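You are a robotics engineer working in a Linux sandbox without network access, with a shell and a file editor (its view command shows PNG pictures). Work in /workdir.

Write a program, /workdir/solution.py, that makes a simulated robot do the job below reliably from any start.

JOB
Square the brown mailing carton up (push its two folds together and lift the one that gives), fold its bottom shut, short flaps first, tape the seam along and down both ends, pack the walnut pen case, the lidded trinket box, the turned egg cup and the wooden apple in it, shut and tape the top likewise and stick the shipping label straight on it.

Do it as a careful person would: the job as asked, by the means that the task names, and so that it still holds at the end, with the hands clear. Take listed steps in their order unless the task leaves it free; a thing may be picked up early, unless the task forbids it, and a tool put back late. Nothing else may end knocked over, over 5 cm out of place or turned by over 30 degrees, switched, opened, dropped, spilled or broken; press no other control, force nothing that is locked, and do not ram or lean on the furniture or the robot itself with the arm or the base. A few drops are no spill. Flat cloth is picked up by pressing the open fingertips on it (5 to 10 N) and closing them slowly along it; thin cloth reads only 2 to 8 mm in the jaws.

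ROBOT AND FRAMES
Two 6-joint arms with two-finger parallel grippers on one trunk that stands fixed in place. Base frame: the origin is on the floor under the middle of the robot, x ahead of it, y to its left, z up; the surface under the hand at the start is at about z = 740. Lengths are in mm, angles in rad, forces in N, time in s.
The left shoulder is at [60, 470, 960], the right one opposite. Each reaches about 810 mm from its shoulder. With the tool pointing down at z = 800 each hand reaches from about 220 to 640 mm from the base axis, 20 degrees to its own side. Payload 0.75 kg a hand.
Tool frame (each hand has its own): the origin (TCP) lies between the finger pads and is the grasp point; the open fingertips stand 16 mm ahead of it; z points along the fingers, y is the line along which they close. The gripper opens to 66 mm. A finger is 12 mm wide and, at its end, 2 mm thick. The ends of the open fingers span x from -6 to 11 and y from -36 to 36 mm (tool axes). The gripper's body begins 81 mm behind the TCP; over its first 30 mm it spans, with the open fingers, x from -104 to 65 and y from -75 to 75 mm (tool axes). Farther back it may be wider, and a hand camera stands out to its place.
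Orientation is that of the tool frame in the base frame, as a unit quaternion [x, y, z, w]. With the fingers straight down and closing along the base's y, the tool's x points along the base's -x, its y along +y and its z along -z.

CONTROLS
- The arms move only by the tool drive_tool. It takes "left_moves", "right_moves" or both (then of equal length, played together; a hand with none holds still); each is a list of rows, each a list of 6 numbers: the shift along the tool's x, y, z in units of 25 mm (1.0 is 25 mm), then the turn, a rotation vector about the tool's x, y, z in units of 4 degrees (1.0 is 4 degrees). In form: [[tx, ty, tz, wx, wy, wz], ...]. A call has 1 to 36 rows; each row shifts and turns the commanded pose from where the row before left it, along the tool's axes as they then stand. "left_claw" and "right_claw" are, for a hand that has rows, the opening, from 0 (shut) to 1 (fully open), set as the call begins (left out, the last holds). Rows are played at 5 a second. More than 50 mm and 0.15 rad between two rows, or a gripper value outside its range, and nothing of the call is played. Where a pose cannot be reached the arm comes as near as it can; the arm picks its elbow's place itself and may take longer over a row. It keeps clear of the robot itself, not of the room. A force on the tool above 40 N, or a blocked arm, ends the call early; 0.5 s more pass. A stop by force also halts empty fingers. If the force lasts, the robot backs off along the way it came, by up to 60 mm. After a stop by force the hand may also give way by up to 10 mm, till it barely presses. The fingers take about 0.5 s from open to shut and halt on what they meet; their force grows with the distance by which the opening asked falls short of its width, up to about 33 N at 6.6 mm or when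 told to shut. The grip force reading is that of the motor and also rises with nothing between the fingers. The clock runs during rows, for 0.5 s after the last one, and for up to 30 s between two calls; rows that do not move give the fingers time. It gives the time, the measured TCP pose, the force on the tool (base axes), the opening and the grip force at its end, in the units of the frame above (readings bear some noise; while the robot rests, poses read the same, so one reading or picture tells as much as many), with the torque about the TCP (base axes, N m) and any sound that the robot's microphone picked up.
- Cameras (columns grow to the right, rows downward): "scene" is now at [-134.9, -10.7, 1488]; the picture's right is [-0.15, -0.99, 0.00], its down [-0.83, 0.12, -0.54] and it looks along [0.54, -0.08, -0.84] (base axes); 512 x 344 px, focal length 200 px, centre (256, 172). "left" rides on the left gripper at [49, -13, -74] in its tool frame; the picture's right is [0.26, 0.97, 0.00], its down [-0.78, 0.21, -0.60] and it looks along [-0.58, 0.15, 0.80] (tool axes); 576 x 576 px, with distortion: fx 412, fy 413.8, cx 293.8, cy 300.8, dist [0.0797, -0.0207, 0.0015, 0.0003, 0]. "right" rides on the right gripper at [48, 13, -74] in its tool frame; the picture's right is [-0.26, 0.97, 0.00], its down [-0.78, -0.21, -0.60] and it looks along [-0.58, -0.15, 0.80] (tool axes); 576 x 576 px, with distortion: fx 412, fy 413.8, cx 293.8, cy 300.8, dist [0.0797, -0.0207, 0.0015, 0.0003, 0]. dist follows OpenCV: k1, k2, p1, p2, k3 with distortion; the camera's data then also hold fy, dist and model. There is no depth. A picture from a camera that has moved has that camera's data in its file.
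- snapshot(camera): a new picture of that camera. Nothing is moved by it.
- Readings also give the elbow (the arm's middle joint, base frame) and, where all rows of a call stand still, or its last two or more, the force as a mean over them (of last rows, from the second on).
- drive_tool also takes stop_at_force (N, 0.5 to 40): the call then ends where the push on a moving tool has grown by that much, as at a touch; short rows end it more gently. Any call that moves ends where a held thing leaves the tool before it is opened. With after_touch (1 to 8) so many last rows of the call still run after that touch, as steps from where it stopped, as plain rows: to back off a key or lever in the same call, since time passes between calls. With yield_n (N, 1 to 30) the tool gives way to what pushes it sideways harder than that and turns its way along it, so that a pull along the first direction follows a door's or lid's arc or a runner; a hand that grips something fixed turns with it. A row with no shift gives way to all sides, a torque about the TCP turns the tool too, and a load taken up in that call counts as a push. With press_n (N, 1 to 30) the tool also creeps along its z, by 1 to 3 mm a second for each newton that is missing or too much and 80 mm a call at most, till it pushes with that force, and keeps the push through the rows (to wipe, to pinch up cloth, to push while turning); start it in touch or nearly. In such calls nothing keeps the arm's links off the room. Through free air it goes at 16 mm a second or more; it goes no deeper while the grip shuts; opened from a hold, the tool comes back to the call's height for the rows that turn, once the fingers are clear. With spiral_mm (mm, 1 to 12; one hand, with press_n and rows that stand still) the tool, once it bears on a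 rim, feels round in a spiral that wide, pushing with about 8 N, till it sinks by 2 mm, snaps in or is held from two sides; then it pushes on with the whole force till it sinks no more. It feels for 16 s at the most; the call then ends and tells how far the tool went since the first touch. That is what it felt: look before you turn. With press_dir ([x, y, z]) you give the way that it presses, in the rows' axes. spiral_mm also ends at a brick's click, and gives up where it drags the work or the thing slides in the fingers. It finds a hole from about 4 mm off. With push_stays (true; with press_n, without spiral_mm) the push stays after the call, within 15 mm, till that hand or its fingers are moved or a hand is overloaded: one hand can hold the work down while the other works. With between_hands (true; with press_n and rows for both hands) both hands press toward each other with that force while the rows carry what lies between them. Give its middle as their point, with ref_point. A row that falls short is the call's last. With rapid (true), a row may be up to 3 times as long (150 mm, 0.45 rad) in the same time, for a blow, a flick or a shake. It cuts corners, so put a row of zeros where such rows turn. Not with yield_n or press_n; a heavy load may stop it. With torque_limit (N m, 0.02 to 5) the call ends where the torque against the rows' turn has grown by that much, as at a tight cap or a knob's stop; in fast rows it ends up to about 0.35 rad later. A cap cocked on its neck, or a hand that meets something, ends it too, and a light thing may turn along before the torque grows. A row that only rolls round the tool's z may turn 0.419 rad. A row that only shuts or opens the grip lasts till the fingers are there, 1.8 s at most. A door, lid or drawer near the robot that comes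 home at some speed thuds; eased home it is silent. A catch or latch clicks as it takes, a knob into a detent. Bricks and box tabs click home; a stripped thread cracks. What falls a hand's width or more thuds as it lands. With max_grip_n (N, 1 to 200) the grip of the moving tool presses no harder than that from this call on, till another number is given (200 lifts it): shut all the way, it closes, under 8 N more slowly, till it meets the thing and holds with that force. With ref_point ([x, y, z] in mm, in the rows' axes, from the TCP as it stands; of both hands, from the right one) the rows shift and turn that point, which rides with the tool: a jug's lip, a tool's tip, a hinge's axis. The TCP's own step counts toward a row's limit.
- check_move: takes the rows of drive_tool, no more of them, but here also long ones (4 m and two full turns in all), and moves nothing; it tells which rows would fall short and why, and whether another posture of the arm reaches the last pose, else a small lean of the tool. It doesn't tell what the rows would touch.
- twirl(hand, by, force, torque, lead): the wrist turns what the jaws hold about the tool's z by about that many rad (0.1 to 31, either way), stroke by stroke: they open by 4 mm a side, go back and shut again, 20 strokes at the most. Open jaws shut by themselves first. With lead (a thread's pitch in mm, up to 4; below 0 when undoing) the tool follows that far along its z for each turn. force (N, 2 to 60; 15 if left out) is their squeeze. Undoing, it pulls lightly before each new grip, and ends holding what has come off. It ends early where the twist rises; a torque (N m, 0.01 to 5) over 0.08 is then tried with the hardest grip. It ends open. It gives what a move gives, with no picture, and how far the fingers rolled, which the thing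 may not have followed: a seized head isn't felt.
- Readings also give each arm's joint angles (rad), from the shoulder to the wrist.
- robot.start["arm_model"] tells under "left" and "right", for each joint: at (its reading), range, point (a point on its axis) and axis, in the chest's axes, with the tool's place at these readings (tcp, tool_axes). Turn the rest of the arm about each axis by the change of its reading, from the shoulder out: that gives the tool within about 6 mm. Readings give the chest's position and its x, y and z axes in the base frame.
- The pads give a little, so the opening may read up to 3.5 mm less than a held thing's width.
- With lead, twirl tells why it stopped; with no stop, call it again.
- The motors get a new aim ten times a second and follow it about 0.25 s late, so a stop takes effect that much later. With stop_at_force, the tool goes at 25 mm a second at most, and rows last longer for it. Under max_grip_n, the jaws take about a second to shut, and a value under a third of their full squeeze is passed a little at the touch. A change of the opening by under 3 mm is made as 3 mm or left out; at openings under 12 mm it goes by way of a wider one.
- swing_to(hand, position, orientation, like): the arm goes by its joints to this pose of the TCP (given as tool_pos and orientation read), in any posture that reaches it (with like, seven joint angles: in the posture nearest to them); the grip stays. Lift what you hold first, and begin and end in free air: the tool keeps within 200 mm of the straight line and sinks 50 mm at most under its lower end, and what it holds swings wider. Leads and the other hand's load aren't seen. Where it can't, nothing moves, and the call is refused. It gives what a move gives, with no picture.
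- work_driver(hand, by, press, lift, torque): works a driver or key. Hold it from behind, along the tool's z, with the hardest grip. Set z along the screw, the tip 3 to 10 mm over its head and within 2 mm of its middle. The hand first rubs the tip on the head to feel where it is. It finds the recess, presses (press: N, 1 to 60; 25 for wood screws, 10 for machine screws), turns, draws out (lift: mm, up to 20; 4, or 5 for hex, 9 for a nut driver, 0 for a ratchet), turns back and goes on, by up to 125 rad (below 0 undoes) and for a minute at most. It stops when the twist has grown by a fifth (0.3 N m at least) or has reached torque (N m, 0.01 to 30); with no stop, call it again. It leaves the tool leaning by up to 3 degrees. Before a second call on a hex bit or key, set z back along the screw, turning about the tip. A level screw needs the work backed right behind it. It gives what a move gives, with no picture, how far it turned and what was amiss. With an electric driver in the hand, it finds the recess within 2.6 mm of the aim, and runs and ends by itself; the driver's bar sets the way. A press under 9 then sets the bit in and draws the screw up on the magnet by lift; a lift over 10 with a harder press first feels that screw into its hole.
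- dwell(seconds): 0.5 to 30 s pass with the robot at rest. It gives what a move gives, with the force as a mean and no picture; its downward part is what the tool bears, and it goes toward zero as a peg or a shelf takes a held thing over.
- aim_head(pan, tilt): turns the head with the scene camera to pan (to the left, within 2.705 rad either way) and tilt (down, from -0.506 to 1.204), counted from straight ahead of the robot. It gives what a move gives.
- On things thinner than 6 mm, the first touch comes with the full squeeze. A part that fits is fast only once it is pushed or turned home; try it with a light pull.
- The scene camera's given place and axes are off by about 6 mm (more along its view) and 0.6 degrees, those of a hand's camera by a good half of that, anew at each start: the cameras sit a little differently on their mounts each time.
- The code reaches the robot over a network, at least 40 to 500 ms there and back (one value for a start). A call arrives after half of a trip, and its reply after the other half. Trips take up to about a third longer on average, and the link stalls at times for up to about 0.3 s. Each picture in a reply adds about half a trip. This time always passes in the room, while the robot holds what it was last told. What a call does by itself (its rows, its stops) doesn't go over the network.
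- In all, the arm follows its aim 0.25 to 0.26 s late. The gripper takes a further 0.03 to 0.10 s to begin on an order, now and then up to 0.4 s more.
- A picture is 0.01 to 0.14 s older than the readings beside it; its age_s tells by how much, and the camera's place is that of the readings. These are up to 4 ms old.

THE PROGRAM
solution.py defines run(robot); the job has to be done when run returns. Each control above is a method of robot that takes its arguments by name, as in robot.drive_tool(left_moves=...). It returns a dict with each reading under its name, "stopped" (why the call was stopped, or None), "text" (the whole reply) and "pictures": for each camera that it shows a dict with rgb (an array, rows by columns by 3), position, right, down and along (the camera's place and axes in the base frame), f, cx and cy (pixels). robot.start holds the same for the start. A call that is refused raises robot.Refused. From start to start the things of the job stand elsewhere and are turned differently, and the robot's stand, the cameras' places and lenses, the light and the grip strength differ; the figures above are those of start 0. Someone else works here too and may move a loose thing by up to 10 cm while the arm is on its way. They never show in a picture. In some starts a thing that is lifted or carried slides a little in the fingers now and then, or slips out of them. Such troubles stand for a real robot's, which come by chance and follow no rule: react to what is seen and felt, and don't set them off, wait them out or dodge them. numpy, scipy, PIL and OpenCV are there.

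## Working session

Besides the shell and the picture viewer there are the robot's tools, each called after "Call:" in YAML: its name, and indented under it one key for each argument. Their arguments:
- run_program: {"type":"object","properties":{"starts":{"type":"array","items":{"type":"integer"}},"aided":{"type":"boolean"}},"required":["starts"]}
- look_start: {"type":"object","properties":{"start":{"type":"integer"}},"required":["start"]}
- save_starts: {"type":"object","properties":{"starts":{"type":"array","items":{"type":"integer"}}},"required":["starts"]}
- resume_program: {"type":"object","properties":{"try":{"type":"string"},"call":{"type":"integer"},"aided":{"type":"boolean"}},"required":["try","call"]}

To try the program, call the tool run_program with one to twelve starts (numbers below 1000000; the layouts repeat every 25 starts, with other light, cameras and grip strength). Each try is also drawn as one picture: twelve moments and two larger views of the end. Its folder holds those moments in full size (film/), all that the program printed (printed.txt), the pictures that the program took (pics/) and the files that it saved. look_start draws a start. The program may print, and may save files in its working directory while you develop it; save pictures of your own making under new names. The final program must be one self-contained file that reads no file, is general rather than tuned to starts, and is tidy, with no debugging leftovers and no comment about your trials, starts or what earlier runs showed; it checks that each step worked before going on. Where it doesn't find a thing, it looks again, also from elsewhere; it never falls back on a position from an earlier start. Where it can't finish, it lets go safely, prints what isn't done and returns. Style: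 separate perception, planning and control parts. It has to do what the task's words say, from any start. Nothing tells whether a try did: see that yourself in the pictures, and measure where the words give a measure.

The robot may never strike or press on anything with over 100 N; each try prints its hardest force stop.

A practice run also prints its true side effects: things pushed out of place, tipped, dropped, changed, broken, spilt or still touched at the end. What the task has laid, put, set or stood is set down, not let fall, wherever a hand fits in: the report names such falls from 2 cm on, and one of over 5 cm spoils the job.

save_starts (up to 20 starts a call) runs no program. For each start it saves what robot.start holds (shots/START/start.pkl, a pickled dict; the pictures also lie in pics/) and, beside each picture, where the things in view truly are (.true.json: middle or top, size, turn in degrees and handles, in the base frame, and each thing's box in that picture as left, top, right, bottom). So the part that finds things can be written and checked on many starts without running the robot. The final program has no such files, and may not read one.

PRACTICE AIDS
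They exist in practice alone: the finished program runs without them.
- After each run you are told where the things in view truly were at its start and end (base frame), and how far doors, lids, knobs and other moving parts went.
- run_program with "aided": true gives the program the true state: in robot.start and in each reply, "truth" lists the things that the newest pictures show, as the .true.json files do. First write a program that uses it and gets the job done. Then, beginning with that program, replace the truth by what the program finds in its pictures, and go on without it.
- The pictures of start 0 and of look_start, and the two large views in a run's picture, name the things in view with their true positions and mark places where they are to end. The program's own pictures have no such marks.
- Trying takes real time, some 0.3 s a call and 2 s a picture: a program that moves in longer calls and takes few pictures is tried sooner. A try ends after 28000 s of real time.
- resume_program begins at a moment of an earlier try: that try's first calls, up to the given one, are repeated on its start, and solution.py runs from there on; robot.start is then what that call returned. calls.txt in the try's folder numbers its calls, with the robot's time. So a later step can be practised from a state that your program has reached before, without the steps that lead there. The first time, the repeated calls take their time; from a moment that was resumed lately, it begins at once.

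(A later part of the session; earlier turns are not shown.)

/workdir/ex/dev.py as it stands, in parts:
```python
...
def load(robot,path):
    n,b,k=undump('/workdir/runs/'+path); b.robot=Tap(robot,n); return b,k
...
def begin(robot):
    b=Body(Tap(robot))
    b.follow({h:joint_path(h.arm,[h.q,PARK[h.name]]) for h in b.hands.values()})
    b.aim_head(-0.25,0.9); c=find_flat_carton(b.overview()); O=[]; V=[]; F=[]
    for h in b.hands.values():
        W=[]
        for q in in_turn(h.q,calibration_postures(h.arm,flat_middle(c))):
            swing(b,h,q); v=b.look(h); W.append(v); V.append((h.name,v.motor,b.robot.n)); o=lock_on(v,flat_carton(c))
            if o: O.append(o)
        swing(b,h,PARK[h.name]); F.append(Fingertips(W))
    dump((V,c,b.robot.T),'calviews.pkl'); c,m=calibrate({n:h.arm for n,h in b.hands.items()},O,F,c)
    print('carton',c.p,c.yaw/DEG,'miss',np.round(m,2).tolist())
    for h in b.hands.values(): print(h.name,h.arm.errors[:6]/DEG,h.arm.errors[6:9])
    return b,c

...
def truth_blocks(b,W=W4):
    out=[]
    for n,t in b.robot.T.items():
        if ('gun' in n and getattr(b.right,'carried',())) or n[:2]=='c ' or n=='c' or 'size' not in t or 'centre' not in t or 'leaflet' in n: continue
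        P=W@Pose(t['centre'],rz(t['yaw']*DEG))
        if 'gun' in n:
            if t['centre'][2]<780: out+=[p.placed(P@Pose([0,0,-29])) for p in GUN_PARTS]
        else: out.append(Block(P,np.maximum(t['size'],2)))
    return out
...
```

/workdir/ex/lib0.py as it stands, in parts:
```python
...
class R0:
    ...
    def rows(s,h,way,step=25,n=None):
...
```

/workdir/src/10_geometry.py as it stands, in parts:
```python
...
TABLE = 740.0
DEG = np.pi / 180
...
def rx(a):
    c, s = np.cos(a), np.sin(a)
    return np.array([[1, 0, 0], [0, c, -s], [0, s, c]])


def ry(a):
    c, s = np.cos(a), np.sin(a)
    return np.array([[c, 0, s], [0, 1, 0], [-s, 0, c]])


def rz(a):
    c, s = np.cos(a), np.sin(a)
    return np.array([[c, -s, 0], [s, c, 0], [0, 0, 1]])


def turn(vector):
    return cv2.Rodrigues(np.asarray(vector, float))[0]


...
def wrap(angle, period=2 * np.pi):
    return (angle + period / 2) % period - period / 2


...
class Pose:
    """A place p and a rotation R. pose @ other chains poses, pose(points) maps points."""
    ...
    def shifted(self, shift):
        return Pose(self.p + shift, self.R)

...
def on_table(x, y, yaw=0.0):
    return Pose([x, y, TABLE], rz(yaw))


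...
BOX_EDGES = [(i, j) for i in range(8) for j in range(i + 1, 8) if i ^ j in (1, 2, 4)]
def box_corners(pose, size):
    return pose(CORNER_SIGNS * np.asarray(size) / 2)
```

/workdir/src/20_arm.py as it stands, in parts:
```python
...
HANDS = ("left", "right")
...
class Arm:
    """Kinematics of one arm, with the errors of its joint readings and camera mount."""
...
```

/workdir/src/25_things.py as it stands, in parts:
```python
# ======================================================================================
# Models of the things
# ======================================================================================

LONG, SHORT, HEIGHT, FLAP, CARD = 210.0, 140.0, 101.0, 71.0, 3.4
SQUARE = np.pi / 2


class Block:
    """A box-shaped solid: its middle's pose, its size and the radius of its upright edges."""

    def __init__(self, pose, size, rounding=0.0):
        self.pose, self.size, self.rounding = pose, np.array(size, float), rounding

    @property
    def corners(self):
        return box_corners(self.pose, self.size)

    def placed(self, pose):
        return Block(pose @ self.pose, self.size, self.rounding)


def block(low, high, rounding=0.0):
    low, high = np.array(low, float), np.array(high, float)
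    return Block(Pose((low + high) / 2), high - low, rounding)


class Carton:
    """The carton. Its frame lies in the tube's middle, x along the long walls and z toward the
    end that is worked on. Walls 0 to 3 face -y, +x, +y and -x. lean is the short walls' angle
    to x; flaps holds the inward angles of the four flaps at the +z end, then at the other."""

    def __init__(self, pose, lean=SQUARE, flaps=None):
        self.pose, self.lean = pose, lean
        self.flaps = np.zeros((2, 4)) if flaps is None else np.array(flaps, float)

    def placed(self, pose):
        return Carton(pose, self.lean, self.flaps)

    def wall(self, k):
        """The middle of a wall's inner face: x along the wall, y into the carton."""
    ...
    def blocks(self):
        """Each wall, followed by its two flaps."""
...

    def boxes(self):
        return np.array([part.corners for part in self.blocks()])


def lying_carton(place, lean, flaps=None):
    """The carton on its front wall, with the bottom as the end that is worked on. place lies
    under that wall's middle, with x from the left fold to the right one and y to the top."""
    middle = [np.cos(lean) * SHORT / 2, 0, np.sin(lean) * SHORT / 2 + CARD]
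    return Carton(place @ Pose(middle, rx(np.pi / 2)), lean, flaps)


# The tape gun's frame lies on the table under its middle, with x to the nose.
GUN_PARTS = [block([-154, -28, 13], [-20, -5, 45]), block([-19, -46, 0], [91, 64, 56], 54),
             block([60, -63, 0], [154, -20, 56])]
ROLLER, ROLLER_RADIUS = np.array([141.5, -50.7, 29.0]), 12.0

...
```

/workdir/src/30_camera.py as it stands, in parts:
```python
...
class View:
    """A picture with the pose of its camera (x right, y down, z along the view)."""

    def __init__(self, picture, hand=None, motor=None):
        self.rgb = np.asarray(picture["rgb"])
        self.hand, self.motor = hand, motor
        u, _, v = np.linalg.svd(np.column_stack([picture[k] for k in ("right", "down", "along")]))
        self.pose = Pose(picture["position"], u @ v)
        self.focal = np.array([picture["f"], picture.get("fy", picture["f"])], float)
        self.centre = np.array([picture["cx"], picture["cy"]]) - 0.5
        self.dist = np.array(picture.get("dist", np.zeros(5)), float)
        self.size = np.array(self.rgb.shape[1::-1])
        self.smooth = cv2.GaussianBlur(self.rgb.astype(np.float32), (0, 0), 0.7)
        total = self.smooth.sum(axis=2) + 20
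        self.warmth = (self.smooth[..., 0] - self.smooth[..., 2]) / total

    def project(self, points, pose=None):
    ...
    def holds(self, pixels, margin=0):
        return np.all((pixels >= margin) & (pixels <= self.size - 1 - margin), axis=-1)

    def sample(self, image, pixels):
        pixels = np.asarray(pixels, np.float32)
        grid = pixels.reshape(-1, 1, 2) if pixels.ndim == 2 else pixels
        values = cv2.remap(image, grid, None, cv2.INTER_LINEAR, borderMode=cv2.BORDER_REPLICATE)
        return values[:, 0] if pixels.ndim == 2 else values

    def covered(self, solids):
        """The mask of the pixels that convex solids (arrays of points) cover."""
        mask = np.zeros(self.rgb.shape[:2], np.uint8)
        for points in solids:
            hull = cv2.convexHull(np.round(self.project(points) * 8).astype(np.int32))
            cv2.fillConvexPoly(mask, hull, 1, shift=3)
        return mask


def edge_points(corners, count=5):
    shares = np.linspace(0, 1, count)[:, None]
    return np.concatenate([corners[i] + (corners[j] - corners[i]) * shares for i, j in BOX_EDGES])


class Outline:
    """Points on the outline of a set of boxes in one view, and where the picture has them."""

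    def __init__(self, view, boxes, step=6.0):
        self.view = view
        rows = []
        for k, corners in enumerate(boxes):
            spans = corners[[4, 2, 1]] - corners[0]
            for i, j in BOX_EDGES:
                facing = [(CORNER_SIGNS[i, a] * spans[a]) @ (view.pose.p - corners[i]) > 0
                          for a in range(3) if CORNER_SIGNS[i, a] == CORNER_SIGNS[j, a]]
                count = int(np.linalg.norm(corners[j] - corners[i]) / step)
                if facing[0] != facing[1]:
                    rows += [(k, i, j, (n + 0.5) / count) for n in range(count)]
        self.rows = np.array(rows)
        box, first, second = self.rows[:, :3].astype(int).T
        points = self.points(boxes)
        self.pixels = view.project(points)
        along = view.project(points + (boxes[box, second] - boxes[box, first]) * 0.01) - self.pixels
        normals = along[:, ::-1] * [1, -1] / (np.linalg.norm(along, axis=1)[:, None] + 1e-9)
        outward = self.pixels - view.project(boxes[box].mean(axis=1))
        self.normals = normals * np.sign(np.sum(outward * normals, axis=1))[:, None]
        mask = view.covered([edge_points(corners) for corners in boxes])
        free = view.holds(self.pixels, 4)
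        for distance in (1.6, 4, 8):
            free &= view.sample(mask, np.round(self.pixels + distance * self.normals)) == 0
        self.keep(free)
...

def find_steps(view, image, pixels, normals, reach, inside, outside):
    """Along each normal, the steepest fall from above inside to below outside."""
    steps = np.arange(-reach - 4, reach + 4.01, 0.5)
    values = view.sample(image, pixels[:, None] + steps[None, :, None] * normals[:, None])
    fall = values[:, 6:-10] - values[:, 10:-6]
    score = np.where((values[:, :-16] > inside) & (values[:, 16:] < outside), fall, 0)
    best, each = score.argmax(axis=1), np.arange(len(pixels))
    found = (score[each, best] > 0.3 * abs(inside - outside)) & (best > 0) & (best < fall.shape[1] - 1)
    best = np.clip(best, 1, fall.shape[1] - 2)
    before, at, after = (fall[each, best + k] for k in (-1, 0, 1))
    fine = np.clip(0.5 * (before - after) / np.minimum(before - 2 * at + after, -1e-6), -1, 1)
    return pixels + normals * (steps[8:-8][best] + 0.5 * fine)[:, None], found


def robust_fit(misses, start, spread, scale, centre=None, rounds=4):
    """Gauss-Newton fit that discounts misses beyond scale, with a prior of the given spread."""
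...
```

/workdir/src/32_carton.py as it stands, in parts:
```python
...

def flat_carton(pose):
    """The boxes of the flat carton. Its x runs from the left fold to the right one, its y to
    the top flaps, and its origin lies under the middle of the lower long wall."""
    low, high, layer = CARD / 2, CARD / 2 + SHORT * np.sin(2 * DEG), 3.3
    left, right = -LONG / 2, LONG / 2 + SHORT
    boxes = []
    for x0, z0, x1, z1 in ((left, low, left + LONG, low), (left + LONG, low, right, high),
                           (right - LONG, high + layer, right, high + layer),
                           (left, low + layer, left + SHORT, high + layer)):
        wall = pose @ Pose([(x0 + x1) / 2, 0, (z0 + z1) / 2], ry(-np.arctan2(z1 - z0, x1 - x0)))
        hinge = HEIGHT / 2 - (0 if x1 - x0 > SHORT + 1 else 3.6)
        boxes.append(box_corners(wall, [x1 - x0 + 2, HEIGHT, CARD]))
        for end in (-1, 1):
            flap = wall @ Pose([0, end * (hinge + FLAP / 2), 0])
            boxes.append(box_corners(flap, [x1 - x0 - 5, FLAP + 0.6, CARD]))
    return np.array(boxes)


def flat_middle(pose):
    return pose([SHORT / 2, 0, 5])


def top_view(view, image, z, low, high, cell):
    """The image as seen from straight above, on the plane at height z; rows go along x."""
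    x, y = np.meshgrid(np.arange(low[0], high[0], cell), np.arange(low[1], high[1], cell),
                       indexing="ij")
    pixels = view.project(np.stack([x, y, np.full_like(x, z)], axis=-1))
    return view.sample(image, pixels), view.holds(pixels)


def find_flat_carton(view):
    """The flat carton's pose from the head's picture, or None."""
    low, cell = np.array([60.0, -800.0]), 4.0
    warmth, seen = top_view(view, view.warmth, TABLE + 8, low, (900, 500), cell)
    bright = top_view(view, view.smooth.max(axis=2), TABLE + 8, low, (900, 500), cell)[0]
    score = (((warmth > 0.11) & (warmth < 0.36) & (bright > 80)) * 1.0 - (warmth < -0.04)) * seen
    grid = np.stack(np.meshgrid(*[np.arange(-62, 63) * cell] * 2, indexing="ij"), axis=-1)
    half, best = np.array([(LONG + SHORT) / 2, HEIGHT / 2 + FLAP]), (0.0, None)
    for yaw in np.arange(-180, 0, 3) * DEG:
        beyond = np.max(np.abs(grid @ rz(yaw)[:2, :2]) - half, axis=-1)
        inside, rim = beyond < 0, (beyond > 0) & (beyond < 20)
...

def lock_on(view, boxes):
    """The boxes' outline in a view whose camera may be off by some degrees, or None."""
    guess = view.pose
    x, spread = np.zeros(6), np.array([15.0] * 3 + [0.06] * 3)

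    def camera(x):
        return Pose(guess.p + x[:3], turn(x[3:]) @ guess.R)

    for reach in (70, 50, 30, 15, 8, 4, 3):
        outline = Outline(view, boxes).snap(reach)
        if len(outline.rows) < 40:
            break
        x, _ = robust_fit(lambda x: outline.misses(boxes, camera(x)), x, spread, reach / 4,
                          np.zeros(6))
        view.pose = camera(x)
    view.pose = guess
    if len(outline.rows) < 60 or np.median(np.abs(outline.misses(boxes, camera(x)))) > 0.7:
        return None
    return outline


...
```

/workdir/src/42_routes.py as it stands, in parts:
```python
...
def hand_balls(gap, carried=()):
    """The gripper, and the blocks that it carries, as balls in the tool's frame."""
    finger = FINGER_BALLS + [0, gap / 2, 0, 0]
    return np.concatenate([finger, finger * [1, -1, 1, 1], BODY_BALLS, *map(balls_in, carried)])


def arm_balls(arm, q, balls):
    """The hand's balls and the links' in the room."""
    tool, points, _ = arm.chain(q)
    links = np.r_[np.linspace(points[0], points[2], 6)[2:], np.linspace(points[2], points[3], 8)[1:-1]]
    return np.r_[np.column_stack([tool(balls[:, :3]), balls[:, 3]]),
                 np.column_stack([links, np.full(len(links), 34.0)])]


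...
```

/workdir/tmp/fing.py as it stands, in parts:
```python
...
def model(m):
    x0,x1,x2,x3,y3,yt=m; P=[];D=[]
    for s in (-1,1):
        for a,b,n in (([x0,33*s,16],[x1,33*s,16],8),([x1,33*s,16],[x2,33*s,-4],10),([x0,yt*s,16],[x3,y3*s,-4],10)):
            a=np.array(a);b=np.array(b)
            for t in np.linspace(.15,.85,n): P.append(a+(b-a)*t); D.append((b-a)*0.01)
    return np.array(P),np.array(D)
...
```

```bash
cd /workdir && cp -r src tmp/src_v1 && python3 - <<'E'
s=open('src/25_things.py').read()
a=s.index("# The tape gun's frame")
s=s[:a].replace('''    def boxes(self):
        return np.array([part.corners for part in self.blocks()])
''','''    def boxes(self):
        return np.array([part.corners for part in self.blocks()])

    def resting(self):
        """The carton moved up or down onto the table."""
        return self.placed(self.pose.shifted(Z * (TABLE - self.boxes()[..., 2].min())))

    def over(self):
        """The same carton, with the other end as the one that is worked on."""
        return Carton(self.pose @ Pose(R=rx(np.pi)), np.pi - self.lean, self.flaps[::-1, [2, 1, 0, 3]])

    def about(self):
        """The same carton, with its frame turned half round."""
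        return Carton(self.pose @ Pose(R=rz(np.pi)), self.lean, self.flaps[:, [2, 3, 0, 1]])
''')+'''def flat_carton(pose):
    """The boxes of the flat carton. Its x runs from the left fold to the right one, its y to
    the top flaps, and its origin lies under the middle of the lower long wall."""
    low, high, layer = CARD / 2, CARD / 2 + SHORT * np.sin(2 * DEG), 3.3
    left, right = -LONG / 2, LONG / 2 + SHORT
    boxes = []
    for x0, z0, x1, z1 in ((left, low, left + LONG, low), (left + LONG, low, right, high),
                           (right - LONG, high + layer, right, high + layer),
                           (left, low + layer, left + SHORT, high + layer)):
        wall = pose @ Pose([(x0 + x1) / 2, 0, (z0 + z1) / 2], ry(-np.arctan2(z1 - z0, x1 - x0)))
        hinge = HEIGHT / 2 - (0 if x1 - x0 > SHORT + 1 else 3.6)
        boxes.append(box_corners(wall, [x1 - x0 + 2, HEIGHT, CARD]))
        for end in (-1, 1):
            flap = wall @ Pose([0, end * (hinge + FLAP / 2), 0])
            boxes.append(box_corners(flap, [x1 - x0 - 5, FLAP + 0.6, CARD]))
    return np.array(boxes)


FLAT_BLOCK = block([-106, -122, 0], [246, 122, 12])
FLAT_MIDDLE = np.array([SHORT / 2, 0, 5])


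def lathe(profile, x=0.0, y=0.0):
    """Points on a round solid, from (radius, height) pairs."""
    angles = np.arange(20) * np.pi / 10
    return np.array([[x + r * np.cos(a), y + r * np.sin(a), z] for r, z in profile for a in angles])


class Thing:
    """A loose thing, in a frame that lies on the table under its middle: the blocks that it
    fills, and what it looks like as {colour: convex solids}. symmetry is the least turn that
    leaves it the same (0 if round), grip the height above its foot for the fingertips."""

    def __init__(self, blocks, looks, symmetry=0.0, grip=0.0):
        self.blocks, self.looks, self.symmetry, self.grip = blocks, looks, symmetry, grip
        self.size = blocks[0].size


def round_item(width, height, colour, profiles, grip):
    return Thing([block([-width / 2, -width / 2, 0], [width / 2, width / 2, height], width / 2)],
                 {colour: [lathe(profile) for profile in profiles]}, grip=grip)


PEN_CASE, LABEL_TOP = block([-72, -20, 0], [72, 20, 26]), 75.0
LABEL = block([-50, -30, LABEL_TOP - 0.2], [50, 30, LABEL_TOP])
HANDLE = block([-153, -27, 15], [-24, -6, 43])
ROLLER, ROLLER_RADIUS = np.array([141.5, -50.7, 29.0]), 12.0
THINGS = {
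    "tape gun": Thing([block([-154, -28, 13], [-20, -5, 45]), block([-19, -46, 0], [91, 64, 56], 54),
                       block([60, -63, 0], [154, -20, 56])],
                      {"red": [HANDLE.corners, lathe([(37, 53)], 36, 9.5)],
                       "tape": [lathe([(54, 5), (54, 53)], 36, 9.5)]}, 2 * np.pi, 13),
    "label": Thing([block([-27, -61, 0], [94, 61, LABEL_TOP]), LABEL], {"white": [LABEL.corners]}, 2 * np.pi),
    "trinket box": round_item(52, 43, "purple", [[(25, 0), (26, 27), (23, 34), (4, 43)]], 16),
    "apple": round_item(54, 41, "orange", [[(13, 0), (23, 7), (27, 19), (24, 31), (15, 38)]], 13),
    "pen case": Thing([PEN_CASE], {"walnut": [PEN_CASE.corners]}, np.pi, 9),
    "egg cup": round_item(44, 42, "pale", [[(19, 0), (19, 4), (8, 14)], [(8, 12), (18, 24), (22, 42)]], 24)}
ITEMS = ("pen case", "apple", "egg cup", "trinket box")

# The table, the robot's own platform, and the board with the instructions.
FIXTURES = [block([-400, -1500, 600], [1500, 1500, TABLE]),
            block([-400, -800, 770], [190, 800, 828]),
            block([740, -700, TABLE], [1000, 700, 1050])]


'''
open('src/25_things.py','w').write(s)

s=open('src/30_camera.py').read()
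s=s.replace('''    """A picture with the pose of its camera (x right, y down, z along the view)."""

    def __init__(self, picture, hand=None, motor=None):''','''    """A picture with the pose of its camera (x right, y down, z along the view). gains balance
    the camera's colours; hidden marks the pixels that aren't to be trusted."""

    def __init__(self, picture, hand=None, motor=None, gains=1.0):''')
s=s.replace('''        self.smooth = cv2.GaussianBlur(self.rgb.astype(np.float32), (0, 0), 0.7)
        total = self.smooth.sum(axis=2) + 20
        self.warmth = (self.smooth[..., 0] - self.smooth[..., 2]) / total
''','''        self.hidden = np.zeros(self.rgb.shape[:2], np.uint8)
        self.balance(gains)

    def balance(self, gains):
        self.smooth = cv2.GaussianBlur((self.rgb * gains).astype(np.float32), (0, 0), 0.7)
        red, green, blue = cv2.split(self.smooth)
        total = red + green + blue + 20
        self.warmth, self.greenness = (red - blue) / total, (green - (red + blue) / 2) / total
        self.brightness = total / 395

    def likeness(self, colour):
        """An image that is positive where the picture has that colour."""
        warm, green, bright = self.warmth, self.greenness, self.brightness
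        return {"card": lambda: (warm - 0.075) / 0.1,
                "table": lambda: -(warm + 0.02) / 0.04,
                "red": lambda: np.minimum((-green - 0.07) / 0.08, (warm - 0.14) / 0.1),
                "tape": lambda: np.minimum((warm - 0.24) / 0.08, (green + 0.3) / 0.1),
                "purple": lambda: np.minimum((-green - 0.04) / 0.04, (0.2 - warm) / 0.06),
                "orange": lambda: np.minimum((warm - 0.15) / 0.1, (green + 0.08) / 0.04),
                "walnut": lambda: np.minimum((warm - 0.05) / 0.08, (green + 0.05) / 0.03),
                "pale": lambda: np.minimum.reduce([(warm - 0.06) / 0.05, (0.22 - warm) / 0.05,
                                                   (green + 0.02) / 0.03]),
                "white": lambda: np.minimum((bright - 1.15) / 0.5, (0.1 - warm) / 0.05)}[colour]()

    def hide(self, balls):
        """Marks what balls (x, y, z, radius) cover as hidden."""
        local = (balls[:, :3] - self.pose.p) @ self.pose.R
        distance = np.linalg.norm(local, axis=1)
        ahead = local[:, 2] > 0.35 * distance
        radii = self.focal[0] * balls[ahead, 3] * distance[ahead] / local[ahead, 2] ** 2 + 2
        for pixel, radius in zip(self.project(balls[ahead, :3]), radii):
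            cv2.circle(self.hidden, tuple(np.round(pixel).astype(int).tolist()), int(radius), 1, -1)
''')
a=s.index("    def covered"); z=s.index("def find_steps")
s=s[:a]+'''    def covered(self, solids):
        """The mask of the pixels that convex solids (arrays of points) cover."""
        ahead = [points for points in solids if np.min((points - self.pose.p) @ self.pose.R[:, 2]) > 20]
        return filled(self.hidden.shape, map(self.project, ahead))

    def from_above(self, image, z, low, high, cell):
        """The image as it lies on the plane at height z, rows along x, and where it is seen."""
        x, y = np.meshgrid(np.arange(low[0], high[0], cell), np.arange(low[1], high[1], cell),
                           indexing="ij")
        points = np.stack([x, y, np.full_like(x, z)], axis=-1)
        pixels = self.project(points)
        seen = self.holds(pixels) & ((points - self.pose.p) @ self.pose.R[:, 2] > 20)
        return self.sample(image, pixels), seen & (self.sample(self.hidden, pixels) == 0)


def filled(shape, point_sets):
    """A mask with the convex hull of each set of pixels filled."""
    mask = np.zeros(shape, np.uint8)
    for pixels in point_sets:
        cv2.fillConvexPoly(mask, cv2.convexHull(np.round(pixels * 8).astype(np.int32)), 1, shift=3)
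    return mask


class Outline:
    """Points on the common outline of convex solids in one view, and where the picture has
    them. Points that are hidden, or that lie in the mask avoid, are left out."""

    def __init__(self, view, solids, avoid=0):
        self.view, corners, rows, middles = view, np.concatenate(solids), [], []
        step, first = 2.5 if view.hand is None else 7.0, 0
        for points in solids:
            local = (points - view.pose.p) @ view.pose.R
            if local[:, 2].min() > 20:
                flat = (local[:, :2] / local[:, 2:] * view.focal).astype(np.float32)
                hull = cv2.convexHull(flat, returnPoints=False).ravel()
                for i, j in zip(hull, np.roll(hull, 1)):
                    count = min(int(np.linalg.norm(flat[j] - flat[i]) / step + 0.75), 60)
                    rows += [(first + i, first + j, (n + 0.5) / count) for n in range(count)]
                    middles += [points.mean(axis=0)] * count
            first += len(points)
        self.rows = np.array(rows).reshape(-1, 3)
        self.pixels = self.normals = np.zeros((0, 2))
        if rows:
            points = self.points(solids)
            self.pixels = view.project(points)
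            ahead = points + 0.01 * np.subtract(*corners[self.rows[:, :2].astype(int).T])
            normals = (view.project(ahead) - self.pixels)[:, ::-1] * [1, -1]
            normals *= np.sign(np.sum((self.pixels - view.project(middles)) * normals, axis=1))[:, None]
            self.normals = normals / (np.linalg.norm(normals, axis=1)[:, None] + 1e-9)
            taken = view.covered([thickened(points) for points in solids]) | view.hidden | avoid
            free = view.holds(self.pixels, 4)
            for distance in (1.7, 0.6 * step + 1, step + 1):
                free &= view.sample(taken, np.round(self.pixels + distance * self.normals)) == 0
            self.keep(free)
        self.expected = len(self.rows)

    def keep(self, chosen):
        self.rows, self.pixels = self.rows[chosen], self.pixels[chosen]
        self.normals = self.normals[chosen]

    def points(self, solids):
        corners, share = np.concatenate(solids), self.rows[:, 2:]
        first, second = self.rows[:, :2].astype(int).T
        return corners[first] * (1 - share) + corners[second] * share

    def snap(self, image, reach, inside=0.0, outside=0.0):
        """Moves each point to the image's step within reach; drops those that have none."""
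        if len(self.rows):
            self.pixels, found = find_steps(self.view, image, self.pixels, self.normals, reach,
                                            inside, outside)
            self.keep(found)
        return self

    def misses(self, solids, camera=None):
        gap = self.view.project(self.points(solids), camera) - self.pixels
        return np.sum(gap * self.normals, axis=1)


def thickened(points):
    """A box's corners with more points along its edges, which the lens bends."""
    if len(points) != 8:
        return points
    first, second = points[np.array(BOX_EDGES).T]
    return np.concatenate([first + (second - first) * share for share in np.linspace(0, 1, 4)])


'''+s[z:]
s=s.replace('''    steps = np.arange(-reach - 4, reach + 4.01, 0.5)
    values = view.sample(image, pixels[:, None] + steps[None, :, None] * normals[:, None])
    fall = values[:, 6:-10] - values[:, 10:-6]
    score = np.where((values[:, :-16] > inside) & (values[:, 16:] < outside), fall, 0)
    best, each = score.argmax(axis=1), np.arange(len(pixels))
    found = (score[each, best] > 0.3 * abs(inside - outside)) & (best > 0) & (best < fall.shape[1] - 1)
''','''    pace = 0.25 if view.hand is None else 0.5
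    steps = np.arange(-reach - 8 * pace, reach + 8.01 * pace, pace)
    values = view.sample(image, pixels[:, None] + steps[None, :, None] * normals[:, None])
    fall = values[:, 6:-10] - values[:, 10:-6]
    score = np.where((values[:, :-16] > inside) & (values[:, 16:] < outside), fall, 0)
    best, each = score.argmax(axis=1), np.arange(len(pixels))
    found = (score[each, best] > 0.15) & (best > 0) & (best < fall.shape[1] - 1)
''').replace("(steps[8:-8][best] + 0.5 * fine)","(steps[8:-8][best] + pace * fine)")
open('src/30_camera.py','w').write(s)

s=open('src/32_carton.py').read()
a=s.index("def lock_on")
s='''# ======================================================================================
# Perception: the cameras' and the arms' errors, as measured against the flat carton
# ======================================================================================

CARD_COLOUR = np.array([161.0, 127.0, 87.5])


def colour_gains(views, flat):
    """The gains that give the flat carton its known colour in a camera's views."""
    spots = flat([[x, y, 8] for x in range(-80, 221, 20) for y in range(-100, 101, 20)])
    colours = []
    for view in views:
        pixels = view.project(spots)
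        pixels = pixels[view.holds(pixels) & (view.sample(view.hidden, pixels) == 0)]
        if len(pixels):
            colours.append(view.sample(view.rgb.astype(np.float32), pixels))
    return CARD_COLOUR / np.median(np.concatenate(colours), axis=0)


def head_error(view, flat):
    """The head camera's true pose, relative to the one that it is said to have."""
    said, boxes, x = view.pose, flat_carton(flat), np.zeros(6)

    def error(x):
        return Pose(x[:3], turn(x[3:]))

    for reach in (7, 4, 2, 2):
        outline = Outline(view, boxes).snap(view.likeness("card"), reach)
        x, _ = robust_fit(lambda x: outline.misses(boxes, said @ error(x)), x,
                          [5, 5, 6] + [0.6 * DEG] * 3, reach / 4, np.zeros(6))
        view.pose = said @ error(x)
    return error(x)


'''+s[a:]
s=s.replace("Outline(view, boxes).snap(reach)",'Outline(view, boxes).snap(view.likeness("card"), reach, -0.15, -1.1)')
open('src/32_calibration.py','w').write(s)
open('src/34_finding.py','w').write('''# ======================================================================================
# Perception: finding things
# ======================================================================================

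WORK_AREA = np.array([[120.0, -850.0], [760.0, 520.0]])


def placed_looks(looks, pose):
    return {colour: [pose(points) for points in solids] for colour, solids in looks.items()}


def search(view, looks, guess, yaws, area, avoid=0):
    """The pose, of those that differ from guess by a shift within area and a turn about the
    vertical by one of yaws, at which looks match the picture best; and how well (up to 1)."""
    points = guess(np.concatenate(sum(looks.values(), [])))
    z, extent = points[:, 2].mean(), np.linalg.norm(points - guess.p, axis=1).max()
    cell = np.clip(extent / 30, 2.0, 5.0)
    half = int((1.5 * extent + 20) / cell)
    low, high = np.array(area[0]) - half * cell, np.array(area[1]) + half * cell
    layers = {}
    for colour in looks:
        image = np.clip(2 * view.likeness(colour), -1, 1)
        layer, seen = view.from_above(np.where(avoid, np.float32(0), image), z, low, high, cell)
        layers[colour] = (layer * seen).astype(np.float32)
    rim, best = np.ones((2 * int(9 / cell) + 1,) * 2, np.uint8), (-1.0, guess)
    for yaw in yaws:
        pose, match = Pose(guess.p, rz(yaw) @ guess.R), 0
        for colour, solids in placed_looks(looks, pose).items():
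            rays = [points - view.pose.p for points in solids]
            shadows = [view.pose.p + ray * (z - view.pose.p[2]) / np.minimum(ray[:, 2:], -1) for ray in rays]
            inside = filled((2 * half + 1,) * 2, [(s - guess.p)[:, 1::-1] / cell + half for s in shadows])
            around = cv2.dilate(inside, rim, iterations=2) - cv2.dilate(inside, np.ones((3, 3)))
            kernel = inside / max(inside.sum(), 1) - around / max(around.sum(), 1)
            match = match + cv2.matchTemplate(layers[colour], kernel.astype(np.float32), cv2.TM_CCORR)
        peak = np.unravel_index(match.argmax(), match.shape)
        if match[peak] / 2 / len(looks) > best[0]:
            best = (match[peak] / 2 / len(looks), Pose([*(area[0] + cell * np.array(peak)), guess.p[2]], pose.R))
    return best[1], best[0]


def fit_outlines(views, model, start, spread, slack, others=()):
    """Fits the numbers x, of which model(x) gives looks, to the views. slack (mm) is how far
    the first guess may be off; others are solids whose neighbourhood is left out. Returns x,
    its uncertainty, and the share of the expected outline that was found in place."""
    x, avoid = np.array(start, float), [view.covered(others) for view in views]
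    images = [{colour: view.likeness(colour) for colour in model(x)} for view in views]
    for reach in (slack, slack / 2, slack / 4, 0):
        looks, outlines = model(x), []
        middle = np.concatenate(sum(looks.values(), [])).mean(axis=0)
        for view, image, mask in zip(views, images, avoid):
            pixels = reach * view.focal[0] / np.linalg.norm(middle - view.pose.p) + (4 if view.hand else 1.5)
            noise = max(pixels / 4, 1.5 if view.hand else 0.5)
            outlines += [(Outline(view, solids, mask).snap(image[colour], pixels), colour, noise)
                         for colour, solids in looks.items()]

        def misses(x):
            looks = model(x)
            return np.concatenate([o.misses(looks[colour]) / noise for o, colour, noise in outlines])

        x, error = robust_fit(misses, x, spread, 1.0, np.array(start, float), rounds=3)
    expected = sum(outline.expected for outline, _, _ in outlines)
    return x, error, np.sum(np.abs(misses(x)) < 2) / max(expected, 8)


def near(pose, distance):
    return pose.p[:2] + [[-distance], [distance]]


def find_on_table(views, looks, symmetry, guess=None, others=(), facing=0.0):
    """The pose of something that stands on the table, or None. It is sought near guess, if
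    that is given, else all over the table, turned by at most a right angle from facing."""
    view, step = views[0], 6 * DEG
    if guess is None:
        yaws = np.arange(-SQUARE, SQUARE, step) if symmetry else [0.0]
        guess, area = on_table(450, -150, facing), WORK_AREA
    else:
        yaws = np.arange(-8, 9) * step if symmetry else [0.0]
        area = near(guess, 130)
    avoid = view.covered(others)
    pose, _ = search(view, looks, guess, yaws, area, avoid)
    pose, match = search(view, looks, pose, np.arange(-2, 3) * step / 2 if symmetry else [0.0],
                         near(pose, 20), avoid)
    if match < 0.4:
        return None
    x, error, found = fit_outlines(views, lambda x: placed_looks(looks, on_table(*x)), [*pose.p[:2], pose.yaw],
                                   [15, 15, 0.15 if symmetry else 1e-6], 8, others)
    return on_table(*x) if found > 0.4 and max(error[:2]) < 5 else None


FLAT_LOOKS = {"card": list(flat_carton(Pose()))}


''')
E
rm src/32_carton.py; sed -i 's/GUN_PARTS/THINGS["tape gun"].blocks/g; s/flat_middle(c)/c(FLAT_MIDDLE)/' ex/dev.py tools/mock.py
cat > tools/tv.py <<'E'
"""test finding on the saved start pictures"""
import glob,json,pickle,os,sys,time
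for f in sorted(glob.glob('/workdir/src/[1-4]*.py')): exec(open(f).read())
np.set_printoptions(precision=1,suppress=True,linewidth=200)
L=pickle.load(open('/workdir/tmp/layouts.pkl','rb'))
TN={'tape gun':'red tape gun','label':'shipping label','trinket box':'lidded trinket box','apple':'wooden apple','pen case':'walnut pen case','egg cup':'turned egg cup'}
t0=time.time()
for s in map(int,sys.argv[1:]) if sys.argv[1:] else range(25):
    st=pickle.load(open(f'/workdir/shots/{s}/start.pkl','rb')); v=View(st['pictures']['scene']); c,yaw,T=L[s]; P=Pose(c,rz(yaw))
    for h in HANDS: v.hide(arm_balls(Arm(h),np.delete(st[h+'_joint angles'],2),hand_balls(66)))
    f=find_on_table([v],FLAT_LOOKS,np.pi,facing=-SQUARE)
    if f is None: print(s,'no carton'); continue
    v.balance(colour_gains([v],f)); v.pose=v.pose@Pose(); said=v.pose; e=head_error(v,P); others=list(flat_carton(P)); line='%2d %s %.1f'%(s,(f.p-P.p)[:2],(f.yaw-yaw)/DEG)
    for n,th in THINGS.items():
        p=find_on_table([v],th.looks,th.symmetry,others=others); t=T.get(TN[n])
        if p is None: line+=' | %s -'%n[:3]; continue
        others+=[p(x) for x in sum(th.looks.values(),[])]
        line+=' | %s %s'%(n[:3],'?' if t is None else '%.0f %.0f'%tuple(p.p[:2]-t['centre'][:2])+(' %.0fd'%(wrap(p.yaw-(t['yaw']+90*(n=='label'))*DEG,np.pi)/DEG) if th.symmetry else ''))
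    print(line)
print(time.time()-t0)
E
python3 tools/tv.py
```

```text
 0 [  8.5 -11.7] -0.7 | tap ? | lab 126 -190 85d | tri 3 3 | app 5 2 | pen - | egg -
 1 [ 0.3 -0.6] -0.4 | tap 1 3 -0d | lab 34 -187 -5d | tri -0 -2 | app 0 -1 | pen 3 -0 3d | egg -4 -2
 2 [1.5 7.3] -0.6 | tap ? | lab -2 1 -1d | tri -2 -1 | app 2 0 | pen - | egg -4 -2
 3 [-4.8  0.6] -1.2 | tap ? | lab 60 -149 8d | tri 0 0 | app 3 0 | pen 3 -2 6d | egg -4 -1
 4 [12.5  2.3] -0.2 | tap 2 2 0d | lab 92 -120 -0d | tri -0 -0 | app 3 2 | pen -192 236 68d | egg -
 5 [6.1 6.9] 0.5 | tap 1 1 -0d | lab 106 -368 -20d | tri 0 -1 | app 2 -2 | pen -6 1 4d | egg -
 6 [-5.5  7.2] 0.2 | tap 4 2 0d | lab 89 -117 -0d | tri 1 -1 | app -0 0 | pen -7 -2 -6d | egg -
 7 [-17.1  11.3] 0.2 | tap ? | lab 113 -342 -22d | tri -2 -0 | app 0 -1 | pen - | egg -3 -1
 8 [-11.5   7.4] 0.4 | tap ? | lab 78 -256 78d | tri -1 -2 | app -0 0 | pen 2 0 -2d | egg -3 -2
 9 [-0.3  1.6] -0.4 | tap ? | lab 98 -225 -27d | tri -2 -0 | app 2 0 | pen -6 9 0d | egg -3 -1
10 [-1.3 -8. ] -1.3 | tap 1 3 0d | lab -1 1 -0d | tri 2 0 | app 3 1 | pen 2 -1 -2d | egg -5 -1
11 [12.  -2.9] -0.3 | tap -0 -0 0d | lab 0 1 -1d | tri 2 1 | app 6 2 | pen -6 -1 -5d | egg -1 3
12 [-2.3 -6.7] -1.0 | tap ? | lab -7 -0 1d | tri -1 3 | app 0 1 | pen 3 -1 9d | egg -5 -1
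13 [-15.4 -10. ] 0.0 | tap 4 1 -0d | lab -3 1 -0d | tri 0 1 | app 2 2 | pen 4 -1 8d | egg -4 -2
14 [-15.4   1.4] -0.8 | tap ? | lab 89 -203 0d | tri -1 -0 | app 2 -0 | pen 6 -2 3d | egg -2 -2
15 [-2.3 -0.8] 0.4 | tap ? | lab 125 -71 17d | tri 0 2 | app 2 2 | pen 5 -3 -2d | egg -3 -1
16 [ -1.7 -15. ] -0.4 | tap ? | lab 91 -114 -4d | tri 1 -2 | app 2 -1 | pen 5 0 -5d | egg -4 -2
17 [ 13.6 -17.9] -3.2 | tap ? | lab 122 -239 -66d | tri 1 1 | app 3 0 | pen -5 4 0d | egg -3 2
18 [ 3.6 -6.9] -0.0 | tap ? | lab -6 -1 1d | tri -1 -1 | app -0 -1 | pen -4 -5 -6d | egg -3 -4
19 [ 1.2 -4.9] -1.5 | tap 2 -1 1d | lab 0 2 1d | tri -0 2 | app 3 4 | pen 6 -1 -1d | egg -4 1
20 [ 7.7 -5.7] -0.9 | tap ? | lab 88 -120 -2d | tri -1 2 | app 2 3 | pen 1 -6 6d | egg -4 0
21 [-14.    0.9] -0.5 | tap 2 -1 1d | lab 98 -122 16d | tri 2 0 | app 2 2 | pen 3 -4 5d | egg -2 1
22 [14.8 -7.1] 0.8 | tap -5 0 -1d | lab 179 -181 -36d | tri -0 -0 | app 1 -2 | pen -0 -5 7d | egg -6 -1
23 [11.1  1. ] -0.1 | tap 0 2 0d | lab -2 -1 -1d | tri -1 1 | app 3 0 | pen 5 -3 -3d | egg -3 -0
24 [ 0.8 -0.9] -0.5 | tap ? | lab 90 -120 1d | tri -1 -0 | app 1 0 | pen 3 2 -7d | egg -
20.25836420059204
```

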